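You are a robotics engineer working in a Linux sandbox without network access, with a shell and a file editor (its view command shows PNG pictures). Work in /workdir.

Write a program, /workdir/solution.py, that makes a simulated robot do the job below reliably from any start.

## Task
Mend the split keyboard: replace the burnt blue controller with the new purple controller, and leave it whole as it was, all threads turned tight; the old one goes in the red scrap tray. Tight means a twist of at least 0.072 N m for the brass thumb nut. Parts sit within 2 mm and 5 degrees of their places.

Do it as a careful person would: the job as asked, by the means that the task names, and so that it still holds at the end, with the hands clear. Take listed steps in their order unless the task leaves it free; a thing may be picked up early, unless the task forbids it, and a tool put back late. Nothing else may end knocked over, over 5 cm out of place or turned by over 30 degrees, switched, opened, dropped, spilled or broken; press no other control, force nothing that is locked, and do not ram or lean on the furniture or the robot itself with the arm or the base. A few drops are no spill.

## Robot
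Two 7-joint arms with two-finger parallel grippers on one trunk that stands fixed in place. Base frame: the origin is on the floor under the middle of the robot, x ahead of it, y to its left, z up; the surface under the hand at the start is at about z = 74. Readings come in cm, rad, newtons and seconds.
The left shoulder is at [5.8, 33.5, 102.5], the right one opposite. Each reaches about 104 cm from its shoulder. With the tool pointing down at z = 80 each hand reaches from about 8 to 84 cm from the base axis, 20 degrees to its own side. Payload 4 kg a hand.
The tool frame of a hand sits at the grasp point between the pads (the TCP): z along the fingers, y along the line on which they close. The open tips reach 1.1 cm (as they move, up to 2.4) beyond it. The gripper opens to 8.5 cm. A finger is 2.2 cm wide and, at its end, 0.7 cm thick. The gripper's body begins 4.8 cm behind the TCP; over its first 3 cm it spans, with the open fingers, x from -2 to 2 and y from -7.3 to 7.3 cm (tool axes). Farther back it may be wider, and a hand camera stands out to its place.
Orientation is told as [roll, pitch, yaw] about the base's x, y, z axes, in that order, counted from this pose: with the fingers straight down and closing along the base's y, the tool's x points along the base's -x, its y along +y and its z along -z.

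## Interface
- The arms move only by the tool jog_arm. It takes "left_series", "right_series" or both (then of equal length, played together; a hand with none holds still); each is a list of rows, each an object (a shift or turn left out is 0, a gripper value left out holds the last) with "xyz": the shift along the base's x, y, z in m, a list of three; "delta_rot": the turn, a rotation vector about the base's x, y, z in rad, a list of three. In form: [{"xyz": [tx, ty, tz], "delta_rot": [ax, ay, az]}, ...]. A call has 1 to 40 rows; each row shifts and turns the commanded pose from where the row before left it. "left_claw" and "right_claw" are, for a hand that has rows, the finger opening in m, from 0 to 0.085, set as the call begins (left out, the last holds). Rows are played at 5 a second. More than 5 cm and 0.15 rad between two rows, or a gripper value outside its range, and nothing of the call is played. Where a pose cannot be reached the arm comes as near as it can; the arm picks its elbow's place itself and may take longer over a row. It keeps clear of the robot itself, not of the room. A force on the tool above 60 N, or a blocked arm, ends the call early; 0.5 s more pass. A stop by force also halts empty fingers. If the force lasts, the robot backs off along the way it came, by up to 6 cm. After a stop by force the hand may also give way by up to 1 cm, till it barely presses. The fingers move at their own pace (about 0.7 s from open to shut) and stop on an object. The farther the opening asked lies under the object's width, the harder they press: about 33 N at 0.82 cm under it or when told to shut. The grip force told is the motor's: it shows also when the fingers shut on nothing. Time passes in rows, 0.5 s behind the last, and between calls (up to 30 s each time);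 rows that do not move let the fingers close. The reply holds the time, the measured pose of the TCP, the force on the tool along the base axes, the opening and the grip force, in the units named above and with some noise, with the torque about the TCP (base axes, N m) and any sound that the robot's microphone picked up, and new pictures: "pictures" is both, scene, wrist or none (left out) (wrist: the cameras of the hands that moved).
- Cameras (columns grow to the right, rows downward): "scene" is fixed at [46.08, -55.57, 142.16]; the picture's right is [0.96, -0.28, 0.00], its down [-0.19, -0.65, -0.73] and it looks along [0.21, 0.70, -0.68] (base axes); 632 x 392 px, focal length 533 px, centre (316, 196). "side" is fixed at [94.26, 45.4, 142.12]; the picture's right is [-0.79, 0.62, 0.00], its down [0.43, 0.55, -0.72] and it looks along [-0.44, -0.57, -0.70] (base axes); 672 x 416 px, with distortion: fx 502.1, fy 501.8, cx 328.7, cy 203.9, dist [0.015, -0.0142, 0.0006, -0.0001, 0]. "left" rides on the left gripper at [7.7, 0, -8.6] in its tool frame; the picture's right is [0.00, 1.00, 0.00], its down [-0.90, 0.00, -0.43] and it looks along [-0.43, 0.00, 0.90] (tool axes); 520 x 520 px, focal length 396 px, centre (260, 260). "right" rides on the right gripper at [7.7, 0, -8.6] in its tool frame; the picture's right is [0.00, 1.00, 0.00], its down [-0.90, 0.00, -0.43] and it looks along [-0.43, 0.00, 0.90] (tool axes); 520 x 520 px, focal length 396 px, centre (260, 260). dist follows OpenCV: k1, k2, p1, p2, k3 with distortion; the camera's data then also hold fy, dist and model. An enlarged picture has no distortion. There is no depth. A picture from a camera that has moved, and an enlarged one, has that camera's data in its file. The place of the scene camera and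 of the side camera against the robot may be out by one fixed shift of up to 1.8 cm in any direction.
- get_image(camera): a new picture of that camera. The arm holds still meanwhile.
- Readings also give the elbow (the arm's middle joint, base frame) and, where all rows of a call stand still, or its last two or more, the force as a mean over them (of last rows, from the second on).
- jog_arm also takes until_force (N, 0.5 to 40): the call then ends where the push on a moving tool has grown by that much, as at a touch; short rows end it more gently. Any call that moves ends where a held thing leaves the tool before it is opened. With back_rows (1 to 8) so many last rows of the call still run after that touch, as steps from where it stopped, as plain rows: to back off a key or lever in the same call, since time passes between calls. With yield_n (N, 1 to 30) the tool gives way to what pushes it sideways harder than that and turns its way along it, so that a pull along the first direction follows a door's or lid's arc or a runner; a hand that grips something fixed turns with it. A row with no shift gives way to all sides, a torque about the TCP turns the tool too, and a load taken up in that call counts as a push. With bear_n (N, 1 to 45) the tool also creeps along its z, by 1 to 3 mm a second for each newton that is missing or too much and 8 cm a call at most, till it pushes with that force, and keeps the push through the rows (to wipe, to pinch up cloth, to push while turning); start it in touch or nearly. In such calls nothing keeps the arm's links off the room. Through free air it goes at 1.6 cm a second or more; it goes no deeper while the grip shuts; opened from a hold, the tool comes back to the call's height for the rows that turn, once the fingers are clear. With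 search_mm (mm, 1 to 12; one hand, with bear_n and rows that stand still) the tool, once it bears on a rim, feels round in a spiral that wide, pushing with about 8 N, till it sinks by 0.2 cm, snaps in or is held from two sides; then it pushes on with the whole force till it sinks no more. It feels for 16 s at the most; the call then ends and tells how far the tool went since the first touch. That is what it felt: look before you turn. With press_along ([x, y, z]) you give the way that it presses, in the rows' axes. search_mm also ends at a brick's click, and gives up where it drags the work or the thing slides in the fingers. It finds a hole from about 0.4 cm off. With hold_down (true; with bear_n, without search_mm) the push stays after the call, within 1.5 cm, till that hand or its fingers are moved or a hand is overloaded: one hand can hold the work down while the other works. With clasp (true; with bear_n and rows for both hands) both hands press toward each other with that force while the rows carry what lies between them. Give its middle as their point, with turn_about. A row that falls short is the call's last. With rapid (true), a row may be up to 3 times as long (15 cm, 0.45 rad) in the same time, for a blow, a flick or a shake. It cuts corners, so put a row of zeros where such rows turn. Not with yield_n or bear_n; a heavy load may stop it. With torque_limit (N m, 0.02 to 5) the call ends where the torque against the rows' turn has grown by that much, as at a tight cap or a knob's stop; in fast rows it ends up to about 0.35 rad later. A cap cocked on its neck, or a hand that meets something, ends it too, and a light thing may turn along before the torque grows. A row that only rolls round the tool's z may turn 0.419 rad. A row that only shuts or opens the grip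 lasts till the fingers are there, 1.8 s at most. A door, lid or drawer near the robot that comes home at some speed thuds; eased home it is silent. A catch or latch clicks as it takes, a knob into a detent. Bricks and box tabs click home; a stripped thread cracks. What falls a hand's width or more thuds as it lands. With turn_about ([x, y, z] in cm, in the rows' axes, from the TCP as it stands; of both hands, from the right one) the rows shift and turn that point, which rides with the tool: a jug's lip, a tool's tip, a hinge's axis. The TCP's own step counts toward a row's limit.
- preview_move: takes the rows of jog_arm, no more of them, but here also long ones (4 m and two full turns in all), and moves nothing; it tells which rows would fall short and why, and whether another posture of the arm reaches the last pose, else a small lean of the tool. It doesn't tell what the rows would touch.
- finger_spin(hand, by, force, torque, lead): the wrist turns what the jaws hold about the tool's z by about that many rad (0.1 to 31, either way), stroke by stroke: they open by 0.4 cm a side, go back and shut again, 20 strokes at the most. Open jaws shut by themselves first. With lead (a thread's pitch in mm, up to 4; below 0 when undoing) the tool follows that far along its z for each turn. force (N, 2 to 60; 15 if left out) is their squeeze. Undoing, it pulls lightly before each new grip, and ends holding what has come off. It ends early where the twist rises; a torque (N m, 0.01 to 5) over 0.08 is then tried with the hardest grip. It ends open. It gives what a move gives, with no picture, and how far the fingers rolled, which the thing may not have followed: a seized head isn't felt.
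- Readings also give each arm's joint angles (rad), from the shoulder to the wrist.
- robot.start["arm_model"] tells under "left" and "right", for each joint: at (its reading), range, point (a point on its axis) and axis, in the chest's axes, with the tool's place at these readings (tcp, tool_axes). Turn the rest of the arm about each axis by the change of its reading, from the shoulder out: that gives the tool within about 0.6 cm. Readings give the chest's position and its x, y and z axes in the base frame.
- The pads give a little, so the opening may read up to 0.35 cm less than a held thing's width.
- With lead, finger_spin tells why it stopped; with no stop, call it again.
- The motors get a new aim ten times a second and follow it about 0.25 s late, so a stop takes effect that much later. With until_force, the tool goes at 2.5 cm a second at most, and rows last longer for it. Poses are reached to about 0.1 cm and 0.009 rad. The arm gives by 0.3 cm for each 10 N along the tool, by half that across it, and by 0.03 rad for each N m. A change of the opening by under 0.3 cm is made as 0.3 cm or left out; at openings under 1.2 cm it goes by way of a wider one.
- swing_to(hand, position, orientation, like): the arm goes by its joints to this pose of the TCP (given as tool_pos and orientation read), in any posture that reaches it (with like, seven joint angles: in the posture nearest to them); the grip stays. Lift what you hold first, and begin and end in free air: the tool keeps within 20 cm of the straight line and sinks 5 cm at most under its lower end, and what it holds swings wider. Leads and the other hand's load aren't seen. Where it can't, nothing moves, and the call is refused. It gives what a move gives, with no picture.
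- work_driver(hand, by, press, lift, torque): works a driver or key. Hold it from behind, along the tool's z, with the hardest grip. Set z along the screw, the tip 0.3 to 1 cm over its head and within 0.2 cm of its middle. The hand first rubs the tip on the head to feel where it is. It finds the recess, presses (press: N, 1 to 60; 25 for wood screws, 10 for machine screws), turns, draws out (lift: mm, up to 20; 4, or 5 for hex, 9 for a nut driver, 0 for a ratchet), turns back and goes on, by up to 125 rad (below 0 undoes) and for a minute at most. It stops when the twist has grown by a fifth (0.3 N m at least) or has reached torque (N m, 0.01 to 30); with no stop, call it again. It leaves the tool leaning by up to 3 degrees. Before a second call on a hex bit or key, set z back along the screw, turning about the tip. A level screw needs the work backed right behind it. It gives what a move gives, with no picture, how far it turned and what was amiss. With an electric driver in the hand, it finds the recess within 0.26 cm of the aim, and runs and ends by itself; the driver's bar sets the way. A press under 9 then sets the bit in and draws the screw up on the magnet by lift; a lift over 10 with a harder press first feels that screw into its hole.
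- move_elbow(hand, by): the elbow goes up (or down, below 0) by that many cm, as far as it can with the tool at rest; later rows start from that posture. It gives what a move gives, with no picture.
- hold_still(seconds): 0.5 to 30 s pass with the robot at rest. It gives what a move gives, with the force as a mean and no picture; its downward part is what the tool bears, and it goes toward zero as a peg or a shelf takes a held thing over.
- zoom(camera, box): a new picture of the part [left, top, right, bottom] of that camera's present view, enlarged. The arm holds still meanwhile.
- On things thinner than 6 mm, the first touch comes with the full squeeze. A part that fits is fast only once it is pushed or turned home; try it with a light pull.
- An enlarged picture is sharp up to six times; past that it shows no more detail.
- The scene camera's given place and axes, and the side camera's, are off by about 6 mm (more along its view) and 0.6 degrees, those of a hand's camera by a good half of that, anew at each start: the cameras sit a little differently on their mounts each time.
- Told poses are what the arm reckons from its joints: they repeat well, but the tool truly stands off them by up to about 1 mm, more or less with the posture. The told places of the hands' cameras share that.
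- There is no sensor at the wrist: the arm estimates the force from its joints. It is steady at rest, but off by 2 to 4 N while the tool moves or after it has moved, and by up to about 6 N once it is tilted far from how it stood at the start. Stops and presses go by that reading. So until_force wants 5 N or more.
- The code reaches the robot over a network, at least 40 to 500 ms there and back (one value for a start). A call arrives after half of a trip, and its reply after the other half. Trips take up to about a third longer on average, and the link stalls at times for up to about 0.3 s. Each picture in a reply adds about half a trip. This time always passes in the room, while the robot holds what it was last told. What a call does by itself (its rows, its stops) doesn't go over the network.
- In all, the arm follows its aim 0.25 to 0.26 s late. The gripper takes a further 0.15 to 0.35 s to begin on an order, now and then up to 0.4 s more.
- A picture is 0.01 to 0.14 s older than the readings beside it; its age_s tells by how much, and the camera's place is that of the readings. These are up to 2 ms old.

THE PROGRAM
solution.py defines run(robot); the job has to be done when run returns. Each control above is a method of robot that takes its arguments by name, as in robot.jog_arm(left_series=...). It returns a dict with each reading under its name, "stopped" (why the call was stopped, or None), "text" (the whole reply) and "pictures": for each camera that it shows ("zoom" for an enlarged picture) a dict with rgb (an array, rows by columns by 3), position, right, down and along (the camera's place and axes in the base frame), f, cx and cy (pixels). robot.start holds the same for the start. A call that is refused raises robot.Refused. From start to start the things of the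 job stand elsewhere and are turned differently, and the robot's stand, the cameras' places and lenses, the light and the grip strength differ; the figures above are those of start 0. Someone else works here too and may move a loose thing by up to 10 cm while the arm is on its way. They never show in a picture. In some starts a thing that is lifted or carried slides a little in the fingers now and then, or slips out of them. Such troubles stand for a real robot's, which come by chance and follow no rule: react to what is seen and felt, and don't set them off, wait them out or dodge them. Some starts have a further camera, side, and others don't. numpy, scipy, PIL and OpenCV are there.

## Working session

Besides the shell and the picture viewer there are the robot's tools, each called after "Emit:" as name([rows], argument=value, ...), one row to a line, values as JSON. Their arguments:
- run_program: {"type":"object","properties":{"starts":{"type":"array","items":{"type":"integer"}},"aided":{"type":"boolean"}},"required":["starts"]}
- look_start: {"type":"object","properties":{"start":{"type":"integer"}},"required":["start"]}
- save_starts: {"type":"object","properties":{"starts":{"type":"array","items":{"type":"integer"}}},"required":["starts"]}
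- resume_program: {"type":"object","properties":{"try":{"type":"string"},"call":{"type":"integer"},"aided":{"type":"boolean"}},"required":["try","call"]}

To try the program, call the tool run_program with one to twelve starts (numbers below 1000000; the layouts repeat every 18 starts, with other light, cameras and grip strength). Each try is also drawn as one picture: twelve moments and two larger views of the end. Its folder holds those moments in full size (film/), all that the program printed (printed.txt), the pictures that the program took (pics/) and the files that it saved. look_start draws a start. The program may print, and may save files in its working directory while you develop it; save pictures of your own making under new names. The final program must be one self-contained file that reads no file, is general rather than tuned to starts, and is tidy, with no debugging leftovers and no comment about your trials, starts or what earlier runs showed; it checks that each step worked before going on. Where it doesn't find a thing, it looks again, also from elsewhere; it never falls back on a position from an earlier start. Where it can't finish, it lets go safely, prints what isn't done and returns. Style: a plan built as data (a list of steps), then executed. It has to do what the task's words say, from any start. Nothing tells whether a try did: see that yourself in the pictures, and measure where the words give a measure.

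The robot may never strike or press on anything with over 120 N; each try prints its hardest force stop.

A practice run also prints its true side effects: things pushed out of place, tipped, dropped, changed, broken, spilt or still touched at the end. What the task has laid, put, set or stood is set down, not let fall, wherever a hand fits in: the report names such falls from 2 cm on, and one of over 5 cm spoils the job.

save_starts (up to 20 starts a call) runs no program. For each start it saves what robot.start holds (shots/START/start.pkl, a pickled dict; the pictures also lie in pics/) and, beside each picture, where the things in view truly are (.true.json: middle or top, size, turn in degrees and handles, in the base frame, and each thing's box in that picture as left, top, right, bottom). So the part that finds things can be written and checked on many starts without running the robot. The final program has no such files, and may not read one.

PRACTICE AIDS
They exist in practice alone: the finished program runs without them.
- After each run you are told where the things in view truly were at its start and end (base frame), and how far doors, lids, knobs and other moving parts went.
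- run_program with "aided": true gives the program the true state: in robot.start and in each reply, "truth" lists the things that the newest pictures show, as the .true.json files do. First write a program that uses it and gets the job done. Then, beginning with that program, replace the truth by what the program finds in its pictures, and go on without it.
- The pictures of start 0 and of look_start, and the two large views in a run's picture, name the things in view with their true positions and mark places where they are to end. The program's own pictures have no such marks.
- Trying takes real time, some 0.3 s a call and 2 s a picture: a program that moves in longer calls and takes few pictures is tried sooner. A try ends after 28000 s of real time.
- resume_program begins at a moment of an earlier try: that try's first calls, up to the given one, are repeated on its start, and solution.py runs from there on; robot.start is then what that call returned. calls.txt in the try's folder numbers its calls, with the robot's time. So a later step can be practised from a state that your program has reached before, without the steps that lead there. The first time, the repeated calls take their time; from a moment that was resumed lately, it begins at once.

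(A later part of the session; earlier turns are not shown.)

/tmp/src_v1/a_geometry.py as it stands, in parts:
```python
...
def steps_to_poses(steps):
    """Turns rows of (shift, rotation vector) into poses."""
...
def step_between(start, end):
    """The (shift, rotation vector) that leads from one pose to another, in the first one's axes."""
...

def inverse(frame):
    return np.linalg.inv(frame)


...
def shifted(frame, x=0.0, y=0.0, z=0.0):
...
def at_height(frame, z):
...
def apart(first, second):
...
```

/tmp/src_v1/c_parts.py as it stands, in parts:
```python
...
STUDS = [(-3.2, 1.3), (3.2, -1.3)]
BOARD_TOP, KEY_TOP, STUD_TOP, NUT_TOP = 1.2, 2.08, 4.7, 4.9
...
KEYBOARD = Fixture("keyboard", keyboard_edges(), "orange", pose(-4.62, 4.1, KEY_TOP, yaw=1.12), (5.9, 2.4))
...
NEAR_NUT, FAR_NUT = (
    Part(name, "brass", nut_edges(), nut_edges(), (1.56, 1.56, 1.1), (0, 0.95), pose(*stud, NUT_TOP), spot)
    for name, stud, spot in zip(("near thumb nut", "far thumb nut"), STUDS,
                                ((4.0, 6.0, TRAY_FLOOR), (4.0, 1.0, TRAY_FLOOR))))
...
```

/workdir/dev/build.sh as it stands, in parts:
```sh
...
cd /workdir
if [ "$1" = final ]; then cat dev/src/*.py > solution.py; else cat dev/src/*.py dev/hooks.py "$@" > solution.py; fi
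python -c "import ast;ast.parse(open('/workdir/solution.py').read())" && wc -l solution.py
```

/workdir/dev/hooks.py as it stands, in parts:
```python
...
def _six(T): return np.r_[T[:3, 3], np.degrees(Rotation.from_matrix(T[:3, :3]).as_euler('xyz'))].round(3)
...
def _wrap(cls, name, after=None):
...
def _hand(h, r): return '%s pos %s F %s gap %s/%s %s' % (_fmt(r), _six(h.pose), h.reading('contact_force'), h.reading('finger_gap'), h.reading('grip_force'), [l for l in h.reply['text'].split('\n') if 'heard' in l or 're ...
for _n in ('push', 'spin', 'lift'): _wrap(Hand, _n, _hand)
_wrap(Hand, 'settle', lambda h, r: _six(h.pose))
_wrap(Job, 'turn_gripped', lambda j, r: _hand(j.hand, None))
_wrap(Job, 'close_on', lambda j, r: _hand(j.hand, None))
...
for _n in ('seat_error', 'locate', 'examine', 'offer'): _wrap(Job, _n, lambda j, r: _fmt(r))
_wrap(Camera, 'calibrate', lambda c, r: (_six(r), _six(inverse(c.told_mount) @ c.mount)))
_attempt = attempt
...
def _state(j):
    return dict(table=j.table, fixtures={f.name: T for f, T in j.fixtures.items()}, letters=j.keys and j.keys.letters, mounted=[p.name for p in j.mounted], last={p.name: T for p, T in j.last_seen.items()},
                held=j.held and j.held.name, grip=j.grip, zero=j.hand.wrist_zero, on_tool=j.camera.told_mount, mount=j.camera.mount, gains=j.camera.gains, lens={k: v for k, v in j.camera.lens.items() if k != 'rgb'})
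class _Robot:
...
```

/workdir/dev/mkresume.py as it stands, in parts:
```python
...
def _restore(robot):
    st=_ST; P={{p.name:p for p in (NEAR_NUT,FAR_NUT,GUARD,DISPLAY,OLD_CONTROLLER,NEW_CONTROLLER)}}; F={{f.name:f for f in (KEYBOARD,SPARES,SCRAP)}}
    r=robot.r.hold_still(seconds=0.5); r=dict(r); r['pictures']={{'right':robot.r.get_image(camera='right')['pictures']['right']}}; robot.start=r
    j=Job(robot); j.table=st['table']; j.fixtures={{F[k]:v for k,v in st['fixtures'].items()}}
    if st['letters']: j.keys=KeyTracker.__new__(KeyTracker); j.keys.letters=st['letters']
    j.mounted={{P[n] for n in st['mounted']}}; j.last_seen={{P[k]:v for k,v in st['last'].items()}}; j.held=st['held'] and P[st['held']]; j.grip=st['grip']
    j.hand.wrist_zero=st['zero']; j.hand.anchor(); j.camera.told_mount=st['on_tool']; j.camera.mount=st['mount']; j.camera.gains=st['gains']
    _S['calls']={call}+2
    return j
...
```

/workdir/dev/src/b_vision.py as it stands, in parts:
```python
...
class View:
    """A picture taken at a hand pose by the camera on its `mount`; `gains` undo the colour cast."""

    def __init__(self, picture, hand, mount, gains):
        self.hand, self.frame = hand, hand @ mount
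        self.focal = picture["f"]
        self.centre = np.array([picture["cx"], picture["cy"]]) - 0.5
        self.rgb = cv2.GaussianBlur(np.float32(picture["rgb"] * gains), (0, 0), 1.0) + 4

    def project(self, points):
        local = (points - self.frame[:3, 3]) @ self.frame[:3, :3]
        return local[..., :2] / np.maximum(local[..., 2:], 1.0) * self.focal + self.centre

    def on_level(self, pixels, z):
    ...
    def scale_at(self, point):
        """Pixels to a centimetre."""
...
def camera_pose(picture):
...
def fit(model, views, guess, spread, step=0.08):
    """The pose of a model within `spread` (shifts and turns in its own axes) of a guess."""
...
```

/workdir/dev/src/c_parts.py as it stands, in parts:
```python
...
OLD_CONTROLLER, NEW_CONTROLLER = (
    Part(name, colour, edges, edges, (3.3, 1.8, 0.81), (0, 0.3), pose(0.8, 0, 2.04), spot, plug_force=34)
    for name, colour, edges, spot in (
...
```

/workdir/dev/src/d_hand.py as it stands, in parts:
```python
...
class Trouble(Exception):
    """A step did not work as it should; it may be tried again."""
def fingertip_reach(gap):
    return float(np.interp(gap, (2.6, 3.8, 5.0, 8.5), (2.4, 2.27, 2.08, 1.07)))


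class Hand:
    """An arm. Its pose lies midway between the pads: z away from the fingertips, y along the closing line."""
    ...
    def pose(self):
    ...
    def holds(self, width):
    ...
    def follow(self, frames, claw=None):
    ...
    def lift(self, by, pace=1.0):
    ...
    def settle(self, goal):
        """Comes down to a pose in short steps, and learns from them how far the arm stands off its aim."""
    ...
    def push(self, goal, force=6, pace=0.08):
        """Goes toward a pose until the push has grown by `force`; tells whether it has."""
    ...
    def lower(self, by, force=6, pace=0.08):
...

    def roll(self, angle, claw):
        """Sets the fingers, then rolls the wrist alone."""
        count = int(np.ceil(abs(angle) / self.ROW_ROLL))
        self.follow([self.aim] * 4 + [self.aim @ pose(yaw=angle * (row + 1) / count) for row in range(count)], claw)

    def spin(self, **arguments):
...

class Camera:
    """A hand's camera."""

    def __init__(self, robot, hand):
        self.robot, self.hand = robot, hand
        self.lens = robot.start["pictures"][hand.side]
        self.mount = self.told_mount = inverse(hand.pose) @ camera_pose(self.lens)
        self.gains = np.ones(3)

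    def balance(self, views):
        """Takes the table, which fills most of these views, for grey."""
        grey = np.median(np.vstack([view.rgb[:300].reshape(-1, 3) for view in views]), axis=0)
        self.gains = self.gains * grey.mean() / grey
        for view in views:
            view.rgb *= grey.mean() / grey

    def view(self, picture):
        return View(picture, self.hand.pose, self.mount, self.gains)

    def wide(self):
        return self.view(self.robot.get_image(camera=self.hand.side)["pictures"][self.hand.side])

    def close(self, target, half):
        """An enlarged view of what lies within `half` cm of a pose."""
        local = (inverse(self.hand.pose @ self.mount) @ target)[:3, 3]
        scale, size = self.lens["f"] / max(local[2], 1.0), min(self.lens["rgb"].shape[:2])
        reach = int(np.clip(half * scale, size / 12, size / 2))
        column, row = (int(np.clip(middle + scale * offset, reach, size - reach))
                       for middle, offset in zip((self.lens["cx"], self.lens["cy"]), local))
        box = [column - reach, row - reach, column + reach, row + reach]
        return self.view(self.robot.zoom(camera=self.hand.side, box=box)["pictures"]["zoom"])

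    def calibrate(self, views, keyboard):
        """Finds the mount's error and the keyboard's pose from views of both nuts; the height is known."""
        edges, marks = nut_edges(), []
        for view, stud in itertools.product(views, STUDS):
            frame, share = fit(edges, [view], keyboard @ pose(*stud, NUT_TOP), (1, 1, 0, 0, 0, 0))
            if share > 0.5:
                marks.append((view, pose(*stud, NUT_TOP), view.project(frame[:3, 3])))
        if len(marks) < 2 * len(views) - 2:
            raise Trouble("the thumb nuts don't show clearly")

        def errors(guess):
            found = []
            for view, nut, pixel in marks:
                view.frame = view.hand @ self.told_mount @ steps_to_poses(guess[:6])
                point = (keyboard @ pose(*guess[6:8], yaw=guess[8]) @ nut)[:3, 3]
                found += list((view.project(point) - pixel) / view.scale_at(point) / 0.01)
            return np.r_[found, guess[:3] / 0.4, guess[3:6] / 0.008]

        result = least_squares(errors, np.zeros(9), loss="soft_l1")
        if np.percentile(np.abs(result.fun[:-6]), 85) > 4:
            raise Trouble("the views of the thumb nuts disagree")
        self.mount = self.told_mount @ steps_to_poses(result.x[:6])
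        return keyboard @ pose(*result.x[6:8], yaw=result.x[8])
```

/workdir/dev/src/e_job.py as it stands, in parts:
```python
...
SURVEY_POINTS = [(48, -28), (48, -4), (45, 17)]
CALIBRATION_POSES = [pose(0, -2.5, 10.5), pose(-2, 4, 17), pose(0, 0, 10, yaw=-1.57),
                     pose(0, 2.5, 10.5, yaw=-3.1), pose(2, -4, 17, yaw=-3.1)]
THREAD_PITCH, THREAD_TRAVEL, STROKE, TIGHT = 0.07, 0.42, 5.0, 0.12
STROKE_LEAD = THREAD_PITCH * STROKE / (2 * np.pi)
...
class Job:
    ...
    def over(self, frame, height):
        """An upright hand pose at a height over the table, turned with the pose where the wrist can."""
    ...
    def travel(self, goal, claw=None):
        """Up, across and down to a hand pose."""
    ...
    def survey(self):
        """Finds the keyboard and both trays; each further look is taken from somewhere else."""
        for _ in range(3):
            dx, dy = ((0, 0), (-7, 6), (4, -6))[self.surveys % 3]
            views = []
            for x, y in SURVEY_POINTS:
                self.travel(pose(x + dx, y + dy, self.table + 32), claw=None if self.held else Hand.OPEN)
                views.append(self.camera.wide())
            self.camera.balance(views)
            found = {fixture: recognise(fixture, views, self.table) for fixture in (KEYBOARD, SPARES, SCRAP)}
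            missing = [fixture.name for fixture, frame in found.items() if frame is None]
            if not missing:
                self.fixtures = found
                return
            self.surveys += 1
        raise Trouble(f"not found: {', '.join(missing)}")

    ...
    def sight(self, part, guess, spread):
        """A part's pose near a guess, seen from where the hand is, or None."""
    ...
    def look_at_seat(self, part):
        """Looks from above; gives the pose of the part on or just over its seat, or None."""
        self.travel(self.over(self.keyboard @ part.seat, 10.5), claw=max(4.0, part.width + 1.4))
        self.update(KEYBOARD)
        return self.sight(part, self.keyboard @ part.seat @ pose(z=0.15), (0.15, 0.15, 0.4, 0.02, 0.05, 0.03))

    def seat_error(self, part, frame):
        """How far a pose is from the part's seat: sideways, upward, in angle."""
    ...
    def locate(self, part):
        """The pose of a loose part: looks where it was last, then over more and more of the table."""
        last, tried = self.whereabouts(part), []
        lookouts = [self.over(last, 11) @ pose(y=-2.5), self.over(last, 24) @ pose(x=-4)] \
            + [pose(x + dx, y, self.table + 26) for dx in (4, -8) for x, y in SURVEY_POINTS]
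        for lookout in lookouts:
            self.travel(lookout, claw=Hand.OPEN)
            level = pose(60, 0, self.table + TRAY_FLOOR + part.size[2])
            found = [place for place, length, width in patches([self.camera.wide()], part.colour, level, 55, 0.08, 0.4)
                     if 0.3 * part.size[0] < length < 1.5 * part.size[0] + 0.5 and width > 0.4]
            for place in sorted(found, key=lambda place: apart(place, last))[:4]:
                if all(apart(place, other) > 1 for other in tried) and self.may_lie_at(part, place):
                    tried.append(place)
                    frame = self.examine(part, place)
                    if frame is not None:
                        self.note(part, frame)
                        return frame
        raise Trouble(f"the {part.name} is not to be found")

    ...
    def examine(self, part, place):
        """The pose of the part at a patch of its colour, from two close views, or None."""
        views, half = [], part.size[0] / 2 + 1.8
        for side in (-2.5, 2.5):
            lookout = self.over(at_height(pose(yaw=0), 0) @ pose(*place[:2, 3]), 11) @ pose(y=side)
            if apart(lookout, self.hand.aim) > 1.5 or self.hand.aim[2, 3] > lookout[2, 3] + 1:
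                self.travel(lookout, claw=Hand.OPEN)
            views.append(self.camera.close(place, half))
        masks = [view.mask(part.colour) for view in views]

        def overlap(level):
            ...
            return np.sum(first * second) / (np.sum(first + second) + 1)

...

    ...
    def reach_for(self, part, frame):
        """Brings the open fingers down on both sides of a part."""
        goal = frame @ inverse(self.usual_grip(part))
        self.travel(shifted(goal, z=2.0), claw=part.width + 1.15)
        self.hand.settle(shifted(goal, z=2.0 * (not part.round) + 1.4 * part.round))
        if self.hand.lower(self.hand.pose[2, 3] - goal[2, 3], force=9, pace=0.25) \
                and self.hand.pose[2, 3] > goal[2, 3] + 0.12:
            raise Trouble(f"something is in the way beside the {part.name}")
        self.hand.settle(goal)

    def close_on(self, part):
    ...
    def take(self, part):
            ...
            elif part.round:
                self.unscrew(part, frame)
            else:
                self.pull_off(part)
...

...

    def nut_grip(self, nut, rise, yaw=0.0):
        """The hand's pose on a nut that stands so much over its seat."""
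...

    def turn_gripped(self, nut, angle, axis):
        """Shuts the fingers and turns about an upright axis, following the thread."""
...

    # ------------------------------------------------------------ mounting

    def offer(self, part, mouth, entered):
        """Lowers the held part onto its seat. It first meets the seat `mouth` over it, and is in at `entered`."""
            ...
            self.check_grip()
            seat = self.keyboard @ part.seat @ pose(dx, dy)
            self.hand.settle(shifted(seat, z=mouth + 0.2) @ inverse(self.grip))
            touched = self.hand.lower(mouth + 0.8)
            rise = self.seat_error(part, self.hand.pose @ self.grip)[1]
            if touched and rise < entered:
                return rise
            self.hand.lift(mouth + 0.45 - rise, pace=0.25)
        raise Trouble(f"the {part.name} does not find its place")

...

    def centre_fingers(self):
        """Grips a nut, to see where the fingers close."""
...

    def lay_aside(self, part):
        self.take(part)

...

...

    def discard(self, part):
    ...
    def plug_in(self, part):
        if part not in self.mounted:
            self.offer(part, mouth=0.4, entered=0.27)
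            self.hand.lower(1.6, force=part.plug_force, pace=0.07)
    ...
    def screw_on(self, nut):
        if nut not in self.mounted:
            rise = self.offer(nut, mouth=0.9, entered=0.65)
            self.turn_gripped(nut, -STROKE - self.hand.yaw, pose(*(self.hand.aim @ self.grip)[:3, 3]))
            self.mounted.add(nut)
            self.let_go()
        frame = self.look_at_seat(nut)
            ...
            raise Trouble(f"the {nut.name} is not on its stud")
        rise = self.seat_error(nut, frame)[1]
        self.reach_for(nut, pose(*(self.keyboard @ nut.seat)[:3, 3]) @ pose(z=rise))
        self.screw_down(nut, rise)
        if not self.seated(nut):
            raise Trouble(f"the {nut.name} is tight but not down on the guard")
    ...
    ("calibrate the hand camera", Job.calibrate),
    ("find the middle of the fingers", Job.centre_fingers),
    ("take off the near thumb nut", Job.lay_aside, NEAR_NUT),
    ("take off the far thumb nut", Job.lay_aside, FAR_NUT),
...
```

View /tmp/a.png

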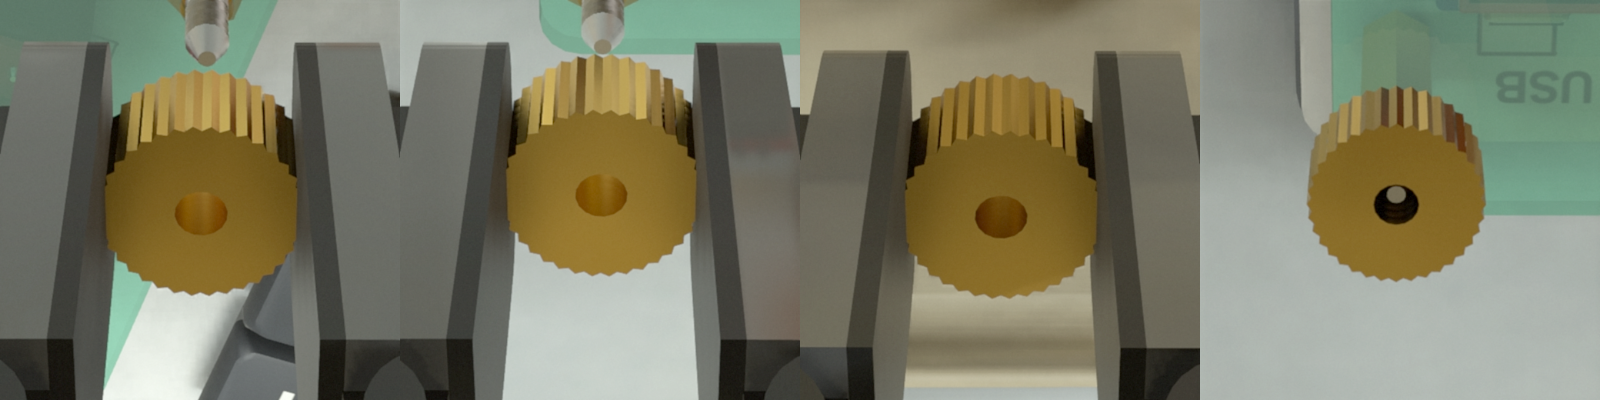

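```bash
cd /workdir; python - <<'E'
def sub(p,pairs):
    s=open(p).read()
    for a,b in pairs:
        assert s.count(a)==1,(p,a,s.count(a))
        s=s.replace(a,b)
    open(p,'w').write(s)
def cut(p,start,end,new):
    s=open(p).read(); i=s.index(start); k=s.index(end,i) if end else len(s)
    open(p,'w').write(s[:i]+new+s[k:])
sub('dev/src/b_vision.py',[('''    """A picture taken at a hand pose by the camera on its `mount`; `gains` undo the colour cast."""

    def __init__(self, picture, hand, mount, gains):
        self.hand, self.frame = hand, hand @ mount
''','''    """A picture taken at a hand pose by the camera on its `mount`; `gains` undo the colour cast."""

    def __init__(self, picture, hand, mount, gains):
        self.hand, self.frame = hand, hand @ mount
''')])
sub('dev/src/a_geometry.py',[('''def inverse(frame):''','''def mean_pose(frames):
    return frames[0] @ steps_to_poses(np.mean([step_between(frames[0], frame) for frame in frames], axis=0))


def inverse(frame):''')])
cut('dev/src/d_hand.py','class Camera:',None,'''class Camera:
    """A hand's camera. Its told pose is steadier than the hand's, so a view takes the hand's pose from it."""

    def __init__(self, robot, hand):
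        self.robot, self.hand = robot, hand
        self.lens = robot.start["pictures"][hand.side]
        self.mount = self.told_mount = inverse(hand.pose) @ camera_pose(self.lens)
        self.offset, self.gains = np.eye(4), np.ones(3)

    def balance(self, views):
        """Takes the table, which fills most of these views, for grey."""
        grey = np.median(np.vstack([view.rgb[:300].reshape(-1, 3) for view in views]), axis=0)
        self.gains = self.gains * grey.mean() / grey
        for view in views:
            view.rgb *= grey.mean() / grey

    def view(self, picture):
        return View(picture, self.offset @ camera_pose(picture) @ inverse(self.told_mount), self.mount, self.gains)

    def wide(self):
        return self.view(self.robot.get_image(camera=self.hand.side)["pictures"][self.hand.side])

    def zoom(self, target, half):
        """An enlarged picture of what lies within `half` cm of a pose."""
        local = (inverse(self.hand.pose @ self.mount) @ target)[:3, 3]
        scale, size = self.lens["f"] / max(local[2], 1.0), min(self.lens["rgb"].shape[:2])
        reach = int(np.clip(half * scale, size / 12, size / 2))
        column, row = (int(np.clip(middle + scale * offset, reach, size - reach))
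                       for middle, offset in zip((self.lens["cx"], self.lens["cy"]), local))
        box = [column - reach, row - reach, column + reach, row + reach]
        return self.robot.zoom(camera=self.hand.side, box=box)["pictures"]["zoom"]

    def close(self, target, half):
        return self.view(self.zoom(target, half))

    def tie_to_hand(self, shots):
        """Brings the told camera poses in line with the hand's, from (hand pose, picture) at opposite yaws."""
        self.mount = self.told_mount = mean_pose([inverse(hand) @ camera_pose(picture) for hand, picture in shots])
        self.offset = pose(*np.mean([(hand @ self.mount - camera_pose(picture))[:3, 3] for hand, picture in shots], axis=0))

    def calibrate(self, shots, keyboard):
        """Finds the true mount and the keyboard's pose from shots of both nuts; the height is known."""
        self.tie_to_hand(shots)
        views, nuts = [self.view(picture) for _, picture in shots], [pose(*stud, NUT_TOP) for stud in STUDS]
        for reach in (1.0, 0.2):
            marks = []
            for view, nut in itertools.product(views, nuts):
                frame, share = fit(NEAR_NUT.edges, [view], keyboard @ nut, (reach, reach, 0, 0, 0, 0))
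                if share > 0.45:
                    marks.append((view, nut, view.project(frame[:3, 3])))
            if len(marks) < 1.5 * len(views):
                raise Trouble("the thumb nuts don't show clearly")
            keyboard = self.adjust(views, marks, keyboard)
        return keyboard

    def adjust(self, views, marks, keyboard):
        def errors(guess):
            found = []
            for view in views:
                view.frame = view.hand @ self.told_mount @ steps_to_poses(guess[:6])
            for view, nut, pixel in marks:
                point = (keyboard @ pose(*guess[6:8], yaw=guess[8]) @ nut)[:3, 3]
                found += list((view.project(point) - pixel) / view.scale_at(point) / 0.01)
            return np.r_[found, guess[:3] / 0.4, guess[3:6] / 0.008]

        best = least_squares(errors, np.zeros(9), loss="soft_l1").x
        if np.percentile(np.abs(errors(best)[:-6]), 85) > 5:
            raise Trouble("the views of the thumb nuts disagree")
        self.mount = self.told_mount @ steps_to_poses(best[:6])
        return keyboard @ pose(*best[6:8], yaw=best[8])


''')
sub('dev/src/c_parts.py',[("(3.3, 1.8, 0.81), (0, 0.3)","(3.3, 1.8, 0.81), (0, 0.45)")])
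sub('dev/src/d_hand.py',[("(2.6, 3.8, 5.0, 8.5), (2.4, 2.27, 2.08, 1.07)","(1.8, 3.0, 3.8, 5.0, 8.5), (2.4, 2.36, 2.27, 2.08, 1.07)"),
('''    def roll(self, angle, claw):
        """Sets the fingers, then rolls the wrist alone."""
        count = int(np.ceil(abs(angle) / self.ROW_ROLL))
''','''    def roll(self, angle, claw):
        """Sets the fingers, then rolls the wrist alone."""
        count = max(1, int(np.ceil(abs(angle) / self.ROW_ROLL)))
''')])
J='dev/src/e_job.py'
sub(J,[('''CALIBRATION_POSES = [pose(0, -2.5, 10.5), pose(-2, 4, 17), pose(0, 0, 10, yaw=-1.57),
                     pose(0, 2.5, 10.5, yaw=-3.1), pose(2, -4, 17, yaw=-3.1)]
''','''CALIBRATION_POSES = [pose(yaw=yaw) @ pose(*place) for yaw in (0, -3.12)
                     for place in ((0, -2.5, 10.5), (-2, 4, 17), (1, 2.5, 10.5))]
'''),
('''    ("find the middle of the fingers", Job.centre_fingers),
''',''),
('''        views = []
        for lookout in CALIBRATION_POSES:
            self.travel(pose(*keyboard[:3, 3]) @ lookout, claw=Hand.OPEN)
            views.append(self.camera.close(keyboard @ pose(z=NUT_TOP), 5.2))
        self.fixtures[KEYBOARD] = self.camera.calibrate(views, keyboard)
''','''        shots = []
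        for lookout in CALIBRATION_POSES:
            self.travel(pose(*keyboard[:3, 3]) @ lookout, claw=Hand.OPEN)
            shots.append((hand.pose, self.camera.zoom(keyboard @ pose(z=NUT_TOP), 5.2)))
        self.fixtures[KEYBOARD] = self.camera.calibrate(shots, keyboard)
'''),
('''        views, half = [], part.size[0] / 2 + 1.8
        for side in (-2.5, 2.5):
            lookout = self.over(at_height(pose(yaw=0), 0) @ pose(*place[:2, 3]), 11) @ pose(y=side)
            if apart(lookout, self.hand.aim) > 1.5 or self.hand.aim[2, 3] > lookout[2, 3] + 1:
                self.travel(lookout, claw=Hand.OPEN)
            views.append(self.camera.close(place, half))
''','''        views, half = [], part.size[0] / 2 + 1.8
        for side in (-3, 3):
            self.travel(pose(place[0, 3], place[1, 3] + side, self.table + 11), claw=Hand.OPEN)
            views.append(self.camera.close(place, half))
'''),
('''[self.over(last, 11) @ pose(y=-2.5), self.over(last, 24) @ pose(x=-4)]''','''[pose(last[0, 3] + dx, last[1, 3] - 3, self.table + z) for dx, z in ((0, 11), (-4, 24))]'''),
('''        return self.sight(part, self.keyboard @ part.seat @ pose(z=0.15), (0.15, 0.15, 0.4, 0.02, 0.05, 0.03))
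''','''        seat = self.keyboard @ part.seat
        frame = self.sight(part, seat @ pose(z=0.15), (0.15, 0.15, 0.4, 0.02, 0.05, 0.03))
        if frame is None:
            return None
        ray = (frame - self.hand.pose @ self.camera.mount)[:3, 3]
        return shifted(frame, *ray * ((seat - frame)[:2, 3] @ ray[:2]) / (ray[:2] @ ray[:2]))
'''),
('''        """Looks from above; gives the pose of the part on or just over its seat, or None."""''',
 '''        """The pose of a part on or just over its seat, or None; its height is where the line of sight passes the seat."""'''),
('''        self.travel(shifted(goal, z=2.0), claw=part.width + 1.15)
        self.hand.settle(shifted(goal, z=2.0 * (not part.round) + 1.4 * part.round))
        if self.hand.lower(self.hand.pose[2, 3] - goal[2, 3], force=9, pace=0.25) \\
                and self.hand.pose[2, 3] > goal[2, 3] + 0.12:
            raise Trouble(f"something is in the way beside the {part.name}")
        self.hand.settle(goal)
''','''        self.travel(shifted(goal, z=2.0), claw=part.width + 1.15)
        self.hand.settle(shifted(goal, z=1.2))
        if self.hand.push(goal, force=9, pace=0.25) and self.hand.pose[2, 3] > goal[2, 3] + 0.15:
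            raise Trouble(f"something is in the way beside the {part.name}")
'''),
('''                self.unscrew(part, frame)
''','''                self.unscrew(part, self.seat_error(part, frame)[1])
'''),
('''            self.hand.settle(shifted(seat, z=mouth + 0.2) @ inverse(self.grip))
            touched = self.hand.lower(mouth + 0.8)
''','''            self.hand.settle(shifted(seat, z=mouth + 0.2) @ inverse(self.grip))
            touched = self.hand.push(shifted(seat, z=-0.7) @ inverse(self.grip), force=8)
'''),
("mouth=0.4, entered=0.27","mouth=0.45, entered=0.36"),
('''            rise = self.offer(nut, mouth=0.9, entered=0.65)
            self.turn_gripped(nut, -STROKE - self.hand.yaw, pose(*(self.hand.aim @ self.grip)[:3, 3]))
            self.mounted.add(nut)
''','''            self.offer(nut, mouth=0.9, entered=0.7)
            self.start_thread(nut)
            self.mounted.add(nut)
'''),
('''        rise = self.seat_error(nut, frame)[1]
        self.reach_for(nut, pose(*(self.keyboard @ nut.seat)[:3, 3]) @ pose(z=rise))
        self.screw_down(nut, rise)
''','''        self.screw_down(nut, self.seat_error(nut, frame)[1])
'''),
])
cut(J,'    def centre_fingers','    def lay_aside','')
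cut(J,'    def nut_grip','    # ------------------------------------------------------------ mounting','''    def on_stud(self, nut, rise):
        return pose(*(self.keyboard @ nut.seat)[:3, 3]) @ pose(z=rise)

    def strokes(self, nut, travel):
        """Runs a nut up (or down) its thread by at most `travel`, in long turns of the wrist."""
        ends = (-STROKE, 0.0) if travel > 0 else (0.0, -STROKE)
        for _ in range(int(abs(travel) / STROKE_LEAD)):
            self.hand.roll(ends[0] - self.hand.yaw, claw=nut.width + 0.9)
            self.hand.roll(ends[1] - self.hand.yaw, claw=nut.width - 0.6)
            if not self.hand.holds(nut.width):
                raise Trouble(f"the fingers missed the {nut.name}")
        self.hand.roll(-self.hand.yaw, claw=nut.width + 0.9)

    def unscrew(self, nut, rise):
        self.reach_for(nut, self.on_stud(nut, THREAD_TRAVEL / 2))
        self.strokes(nut, max(0.0, THREAD_TRAVEL - max(0.0, rise - 0.05)))
        self.hand.lift(THREAD_TRAVEL / 2)
        for _ in range(4):
            if "come off" in self.hand.spin(by=-20, lead=-10 * THREAD_PITCH):
                self.close_on(nut)
                self.hand.lift(1.2, pace=0.2)
                self.mounted.discard(nut)
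                return
        raise Trouble(f"the {nut.name} does not come off")

    def start_thread(self, nut):
        """Gives the held nut its first turn on the stud, about its own axis."""
        axis = pose(*(self.hand.aim @ self.grip)[:3, 3])
        turns = np.linspace(0, -STROKE - self.hand.yaw, 41)[1:]
        self.hand.follow([axis @ pose(z=turn * STROKE_LEAD / STROKE, yaw=turn) @ inverse(axis) @ self.hand.aim
                          for turn in turns])

    def screw_down(self, nut, rise):
        self.reach_for(nut, self.on_stud(nut, 0.1))
        self.strokes(nut, min(0.0, 0.04 - rise))
        for _ in range(4):
            if "torque asked" in self.hand.spin(by=20, lead=10 * THREAD_PITCH, torque=TIGHT):
                return
        raise Trouble(f"the {nut.name} does not come tight")

''')
s=open('dev/hooks.py').read()
s=s.replace("_wrap(Job, 'turn_gripped', lambda j, r: _hand(j.hand, None))","_wrap(Job, 'strokes', lambda j, r: _hand(j.hand, None))\n_wrap(Job, 'start_thread', lambda j, r: _hand(j.hand, None))")
s=s.replace("_wrap(Hand, 'settle', lambda h, r: _six(h.pose))\n","")
s=s.replace("on_tool=j.camera.told_mount,","on_tool=j.camera.told_mount, offset=j.camera.offset,").replace("_six(inverse(c.told_mount) @ c.mount))","_six(inverse(c.told_mount) @ c.mount), c.offset[:3, 3])")
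open('dev/hooks.py','w').write(s)
s=open('dev/mkresume.py').read()
s=s.replace("j.camera.mount=st","j.camera.offset=st['offset']; j.camera.mount=st")
open('dev/mkresume.py','w').write(s)
E
dev/build.sh
```

```text
1173 solution.py
```

Emit:
run_program(starts=[4,7], aided=true)

```text
start 4: the program ran to its end; ended at 516 s after 222 calls; force stops 0; side effects: none; picture: runs/019_start4/film.png
truly, at the start (base frame, cm): green acrylic guard middle [60.2, -5.2, 77.6], turned -90.0 degrees; new purple controller middle [57.6, -22.9, 75.0], turned -85.0 degrees; red display module middle [60.4, -5.2, 76.8], turned -90.0 degrees; brass thumb nut middle [63.4, -6.5, 78.3], turned -90.0 degrees; brass thumb nut middle [57.0, -3.9, 78.3], turned -90.0 degrees; burnt blue controller middle [61.0, -5.2, 75.9], turned -90.0 degrees; scrap top [61.2, 22.8, 74.4], turned -102.0 degrees; red scrap tray middle [61.2, 22.8, 75.1], turned -102.0 degrees; beige spares tray middle [61.6, -28.5, 74.6], turned -85.0 degrees; split keyboard half middle [59.0, 0.0, 76.3], turned -90.0 degrees; yellow duster middle [59.3, 50.7, 76.7], its own corners [[61.0, 46.5, 74.5], [70.8, 50.3, 74.5], [63.3, 44.2, 74.5], [48.0, 51.3, 74.1]], 25% lying open; blue cloth basket middle [63.0, 51.0, 75.7], turned -90.0 degrees
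truly, at the end (base frame, cm): green acrylic guard middle [64.6, -34.4, 75.3], turned -86.0 degrees; new purple controller middle [61.0, -5.2, 75.9], turned -90.0 degrees; red display module middle [58.2, -29.8, 74.9], turned -90.0 degrees; brass thumb nut middle [65.6, -27.3, 74.9], turned -74.0 degrees; brass thumb nut middle [65.1, -22.2, 74.9], turned -74.0 degrees; burnt blue controller middle [60.7, 22.3, 75.0], turned -44.0 degrees; scrap top [61.2, 22.8, 74.4], turned -102.0 degrees; beige spares tray middle [61.6, -28.5, 74.6], turned -85.0 degrees; split keyboard half middle [59.0, 0.0, 76.3], turned -90.0 degrees; yellow duster middle [59.3, 50.7, 76.7], its own corners [[61.0, 46.5, 74.5], [70.8, 50.3, 74.5], [63.3, 44.2, 74.5], [48.0, 51.3, 74.1]], 25% lying open
plug in the new controller: the new controller is not home
plug in the new controller: the new controller is not home
plug in the new controller: the new controller is not home
plug in the new controller: the new controller is not home
plug in the new controller: the new controller is not home
Not done: plug in the new controller; plug in the display; put the guard back; screw the near thumb nut tight; screw the far thumb nut tight; withdraw the hand

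start 7: the program ran to its end; ended at 533 s after 222 calls; force stops 0; side effects: none; picture: runs/019_start7/film.png
truly, at the start (base frame, cm): green acrylic guard middle [65.2, 4.8, 77.6], turned -90.0 degrees; new purple controller middle [62.7, -10.4, 75.0], turned -117.0 degrees; red display module middle [65.4, 4.8, 76.8], turned -90.0 degrees; brass thumb nut middle [68.4, 3.5, 78.3], turned -90.0 degrees; brass thumb nut middle [62.0, 6.1, 78.3], turned -90.0 degrees; burnt blue controller middle [66.0, 4.8, 75.9], turned -90.0 degrees; scrap top [64.5, 32.7, 74.4], turned -99.0 degrees; beige spares tray middle [63.1, -17.4, 74.6], turned -117.0 degrees; red scrap tray middle [64.5, 32.7, 75.1], turned -99.0 degrees; split keyboard half middle [64.0, 10.0, 76.3], turned -90.0 degrees
truly, at the end (base frame, cm): green acrylic guard middle [62.4, -23.9, 75.3], turned -117.0 degrees; new purple controller middle [66.0, 4.8, 76.0], turned -90.0 degrees; red display module middle [59.6, -16.5, 74.9], turned -117.0 degrees; brass thumb nut middle [67.0, -18.3, 74.9], turned -93.0 degrees; brass thumb nut middle [69.2, -13.8, 74.9], turned -100.0 degrees; burnt blue controller middle [64.3, 32.4, 75.0], turned -41.0 degrees; scrap top [64.5, 32.7, 74.4], turned -99.0 degrees; beige spares tray middle [63.1, -17.4, 74.6], turned -117.0 degrees; split keyboard half middle [64.0, 10.0, 76.3], turned -90.0 degrees
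plug in the new controller: the new controller is not home
plug in the new controller: the new controller is not home
plug in the new controller: the new controller is not home
plug in the new controller: the new controller is not home
plug in the new controller: the new controller is not home
Not done: plug in the new controller; plug in the display; put the guard back; screw the near thumb nut tight; screw the far thumb nut tight; withdraw the hand
```

```bash
cd /workdir; for s in 4 7; do f=runs/019_start$s/log.txt; grep "calibrate ->\|seat_error\|check_grip ->\|spin ->" $f | cut -c1-150 | head -22; awk '/plug in the new/{c++} c>=1 && c<4' $f | grep -v "TRUE [gbrs]" | cut -c1-170; done
```

```text
  43.0 #24    calibrate -> (array([60.172, -5.161, 73.98 , -0.   ,  0.   ,  0.091]), array([-0.007,  0.01 , -0.993,  0.298, -0.081,  0.262]), array([-
  53.4 #29    seat_error near thumb nut -> (0.001, -0.019, 0.008)
 169.0 #52    spin -> it has come off its thread and is still held pos [57.09  -3.94  81.3    0.229 -0.229 40.222] F [-2.1, -0.7, -1.0] gap 1.56/30.9 
 172.8 #55    check_grip -> [-0.177 -0.005 -1.321  0.222  1.151  0.002]
 177.0 #58    check_grip -> [-0.175 -0.008 -1.331  0.43   0.224 -0.003]
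 190.5 #67    seat_error far thumb nut -> (0.030, 0.072, 0.005)
 309.5 #90    spin -> it has come off its thread and is still held pos [63.37  -6.54  81.34  -0.229 -0.401 29.794] F [-2.4, -0.2, 0.4] gap 1.56/30.7 [
 313.3 #93    check_grip -> [-0.057 -0.009 -1.37   0.52   0.65   0.003]
 317.4 #96    check_grip -> [-0.083 -0.01  -1.336  0.759  0.809  0.005]
 345.5 #114    check_grip -> [ 0.018 -0.009 -1.613 -0.28  -0.162  0.041]
 351.4 #117    check_grip -> [ 0.018 -0.01  -1.615 -0.293 -0.152  0.05 ]
 380.7 #135    check_grip -> [ 0.824 -0.01  -1.767 -0.004  0.471 -0.123]
 385.9 #138    check_grip -> [ 0.833 -0.01  -1.781 -0.094  0.286 -0.019]
 414.5 #156    check_grip -> [ 0.014 -0.011 -1.795  0.262  0.286 -0.066]
 420.0 #159    check_grip -> [ 0.012 -0.01  -1.788  0.265  0.429 -0.059]
 454.1 #180    check_grip -> [ 0.003 -0.01  -1.892  0.187  0.199 -0.335]
 459.1 #183    check_grip -> [ 0.005 -0.01  -1.893  0.207  0.232 -0.268]
 466.8 #188    seat_error new controller -> (0.007, 0.277, 0.003)
 478.2 #194    seat_error new controller -> (0.003, 0.142, 0.014)
 485.5 #200    seat_error new controller -> (0.014, 0.138, 0.014)
 492.8 #206    seat_error new controller -> (0.001, 0.124, 0.014)
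 500.1 #212    seat_error new controller -> (0.010, 0.110, 0.013)
 431.2 #165 == plug in the new controller
 441.0 #171    fit 56 examine share 0.93 d [ 0.004 -0.001  0.014  0.     0.     0.002]
 441.0 #171    fit 57 examine share 0.87 d [-0.004  0.001  0.015 -0.    -0.     0.002]
 441.0 #171    examine new controller -> [ 57.588 -22.852  75.236   0.141   0.076   4.904]
 441.0 #171    locate new controller -> [ 57.588 -22.852  75.236   0.141   0.076   4.904]
 450.2 #177    push -> False pos [ 57.63  -22.86   77.17   -0.229   0.115   4.584] F [-0.9, 1.0, 0.0] gap 2.92/0.1 []
 450.2 #178       TRUE new purple contr [57.7, -22.9, 75.0] -85.0 0
 452.3 #178    close_on new controller -> None pos [ 57.62  -22.86   77.16   -0.229   0.115   5.099] F [-0.9, 0.6, 0.3] gap 1.79/21.5 []
 452.3 #179       TRUE new purple contr [57.7, -22.8, 76.2] -85.0 0
 454.1 #179    lift 1.200 -> None pos [ 57.6   -22.8    78.4    -0.229   0.115   5.099] F [-1.0, 0.2, -1.4] gap 1.79/21.2 []
 454.1 #180    fit 58 check_grip share 0.84 d [ 0.003 -0.01   0.058  0.003  0.003 -0.006]
 454.1 #180    check_grip -> [ 0.003 -0.01  -1.892  0.187  0.199 -0.335]
 454.1 #181       TRUE new purple contr [61.0, -5.3, 76.6] -90.0 0
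 459.1 #182    update keyboard -> {'keyboa': [60.213, -5.22, 0.219], 'spares': [61.693, -28.502, 4.808], 'scrap ': [61.24, 22.907, -12.292]}
 459.1 #183    fit 59 check_grip share 0.80 d [ 0.002 -0.    -0.001  0.     0.001  0.001]
 459.1 #183    check_grip -> [ 0.005 -0.01  -1.893  0.207  0.232 -0.268]
 459.1 #184       TRUE new purple contr [61.0, -5.2, 77.0] -90.0 0
 460.9 #185       TRUE new purple contr [61.2, -5.2, 76.8] -90.0 1
 461.9 #186       TRUE new purple contr [61.2, -5.2, 76.5] -90.0 0
 462.9 #187       TRUE new purple contr [61.1, -5.2, 76.3] -90.0 0
 463.9 #188       TRUE new purple contr [61.1, -5.2, 76.0] -90.0 0
 466.8 #188    push -> True pos [61.01  -5.2   78.19  -0.172 -0.115  0.401] F [-0.9, -1.8, 1.9] gap 1.79/22.0 []
 466.8 #188    seat_error new controller -> (0.007, 0.277, 0.003)
 466.8 #188    offer new controller -> 0.277
 466.8 #189    HEARD ['heard: snap']
 466.8 #189       TRUE new purple contr [61.0, -5.2, 75.9] -90.0 0
 472.0 #189    push 34 0.070 -> False pos [60.96  -5.2   78.08  -0.286 -0.229  0.286] F [-9.0, -6.5, 24.8] gap 1.79/21.9 ['heard: snap']
 478.2 #193    update keyboard -> {'keyboa': [60.176, -5.207, 0.206], 'spares': [61.693, -28.502, 4.808], 'scrap ': [61.24, 22.907, -12.292]}
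 478.2 #194    fit 60 sight share 0.92 d [-0.054 -0.003  0.111  0.001  0.014  0.   ]
 478.2 #194    seat_error new controller -> (0.003, 0.142, 0.014)
 478.2 #194 PRINT plug in the new controller: the new controller is not home
 478.2 #194 == freeing the hand
 483.2 #197    lift 3.000 -> None pos [61.02  -5.22  87.48  -0.115 -0.286  0.401] F [-1.1, -1.1, -0.2] gap 5.03/0.1 []
 483.2 #197 == plug in the new controller
 485.5 #199    update keyboard -> {'keyboa': [60.184, -5.198, 0.202], 'spares': [61.693, -28.502, 4.808], 'scrap ': [61.24, 22.907, -12.292]}
 485.5 #200    fit 61 sight share 0.91 d [-0.061 -0.014  0.12   0.001  0.014  0.   ]
 485.5 #200    seat_error new controller -> (0.014, 0.138, 0.014)
  42.6 #24    calibrate -> (array([65.161,  4.836, 73.94 , -0.   ,  0.   ,  0.007]), array([ 0.107,  0.024, -0.472, -0.375, -0.144, -0.05 ]), array([-
  52.9 #29    seat_error near thumb nut -> (0.014, -0.046, 0.009)
 177.4 #52    spin -> it has come off its thread and is still held pos [62.08   6.11  81.26   0.115 -0.172 30.195] F [2.2, 0.1, -0.6] gap 1.56/29.2 ['
 181.2 #55    check_grip -> [-0.111 -0.01  -1.355  0.582  0.671  0.003]
 185.3 #58    check_grip -> [-0.114 -0.012 -1.354  0.308  0.243 -0.   ]
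 199.2 #67    seat_error far thumb nut -> (0.018, 0.025, 0.008)
 329.4 #90    spin -> it has come off its thread and is still held pos [68.31   3.47  81.27   0.     0.    10.141] F [3.3, 0.0, -1.6] gap 1.6/28.4 ['f
 333.2 #93    check_grip -> [-0.014 -0.008 -1.452  0.008  0.156 -0.   ]
 337.5 #96    check_grip -> [-0.019 -0.01  -1.453  0.332  0.111 -0.   ]
 364.5 #114    check_grip -> [-0.052 -0.011 -1.636  0.038  0.107  0.087]
 370.1 #117    check_grip -> [-0.047 -0.012 -1.644  0.058  0.097  0.085]
 399.0 #135    check_grip -> [ 0.889 -0.013 -1.867  0.069  0.217 -0.045]
 403.7 #138    check_grip -> [ 0.9   -0.011 -1.885 -0.086  0.019 -0.048]
 432.3 #156    check_grip -> [-0.053 -0.011 -1.81  -0.141  0.331 -0.028]
 437.8 #159    check_grip -> [-0.069 -0.009 -1.782 -0.175  0.69  -0.044]
 471.7 #180    check_grip -> [ 0.016 -0.011 -1.918  0.182 -0.163 -0.136]
 476.2 #183    check_grip -> [ 0.018 -0.011 -1.92   0.2   -0.181 -0.119]
 483.7 #188    seat_error new controller -> (0.025, 0.280, 0.006)
 495.6 #194    seat_error new controller -> (0.026, 0.276, 0.011)
 502.9 #200    seat_error new controller -> (0.010, 0.272, 0.010)
 509.9 #206    seat_error new controller -> (0.023, 0.271, 0.011)
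 517.0 #212    seat_error new controller -> (0.025, 0.270, 0.012)
 449.0 #165 == plug in the new controller
 458.1 #171    fit 58 examine share 0.91 d [ 0.032  0.012 -0.028  0.     0.     0.002]
 458.1 #171    fit 59 examine share 0.86 d [-0.032 -0.012 -0.028 -0.    -0.     0.002]
 458.1 #171    examine new controller -> [ 62.698 -10.4    75.231   0.241   0.436 -27.194]
 458.1 #171    locate new controller -> [ 62.698 -10.4    75.231   0.241   0.436 -27.194]
 467.5 #177    push -> False pos [ 62.72  -10.41   77.15    0.     -0.172 -27.101] F [2.0, -0.1, 0.5] gap 3.0/0.0 []
 469.7 #178    close_on new controller -> None pos [ 62.71  -10.41   77.15   -0.229   0.286 -27.101] F [2.9, -2.0, -0.1] gap 1.8/20.9 []
 469.7 #179       TRUE new purple contr [62.8, -10.4, 76.2] -117.0 0
 471.7 #179    lift 1.200 -> None pos [ 62.7   -10.38   78.37   -0.229   0.229 -27.101] F [2.0, -0.1, -2.1] gap 1.8/20.7 []
 471.7 #180    fit 60 check_grip share 0.83 d [ 0.016 -0.011  0.032  0.003 -0.003 -0.002]
 471.7 #180    check_grip -> [ 0.016 -0.011 -1.918  0.182 -0.163 -0.136]
 471.7 #181       TRUE new purple contr [65.9, 4.8, 76.6] -90.0 0
 476.2 #182    update keyboard -> {'keyboa': [65.11, 4.84, -0.234], 'spares': [63.223, -17.38, -27.286], 'scrap ': [64.631, 32.819, -8.645]}
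 476.2 #183       TRUE new purple contr [66.0, 4.8, 76.6] -90.0 0
 476.2 #183    fit 61 check_grip share 0.82 d [ 0.002 -0.001 -0.002  0.    -0.     0.   ]
 476.2 #183    check_grip -> [ 0.018 -0.011 -1.92   0.2   -0.181 -0.119]
 476.2 #184       TRUE new purple contr [66.0, 4.8, 76.9] -90.0 0
 478.1 #185       TRUE new purple contr [66.0, 4.9, 76.8] -90.0 0
 480.1 #187       TRUE new purple contr [66.0, 4.8, 76.4] -90.0 0
 481.0 #188       TRUE new purple contr [66.0, 4.8, 76.0] -90.0 0
 483.7 #188    push -> True pos [65.9    4.84  78.18  -0.516  0.286 -0.229] F [-1.5, 0.8, 2.1] gap 1.8/20.8 []
 483.7 #188    seat_error new controller -> (0.025, 0.280, 0.006)
 483.7 #188    offer new controller -> 0.280
 483.7 #189       TRUE new purple contr [66.0, 4.8, 76.0] -90.0 1
 488.9 #189    push 34 0.070 -> False pos [65.9    4.85  78.15  -0.516  0.     0.   ] F [-9.1, -5.0, 22.3] gap 1.8/20.5 []
 495.6 #193    update keyboard -> {'keyboa': [65.073, 4.824, -0.282], 'spares': [63.223, -17.38, -27.286], 'scrap ': [64.631, 32.819, -8.645]}
 495.6 #194    fit 62 sight share 0.91 d [-0.015  0.026  0.16   0.     0.01   0.001]
 495.6 #194    seat_error new controller -> (0.026, 0.276, 0.011)
 495.6 #194 PRINT plug in the new controller: the new controller is not home
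 495.6 #194 == freeing the hand
 500.9 #197    lift 3.000 -> None pos [65.9    4.86  87.45   0.115  0.     0.   ] F [1.8, -1.0, 0.9] gap 5.04/0.0 []
 500.9 #197 == plug in the new controller
 502.9 #199    update keyboard -> {'keyboa': [65.107, 4.828, -0.279], 'spares': [63.223, -17.38, -27.286], 'scrap ': [64.631, 32.819, -8.645]}
 502.9 #200    fit 63 sight share 0.90 d [-0.027  0.01   0.18   0.     0.01   0.001]
 502.9 #200    seat_error new controller -> (0.010, 0.272, 0.010)
```

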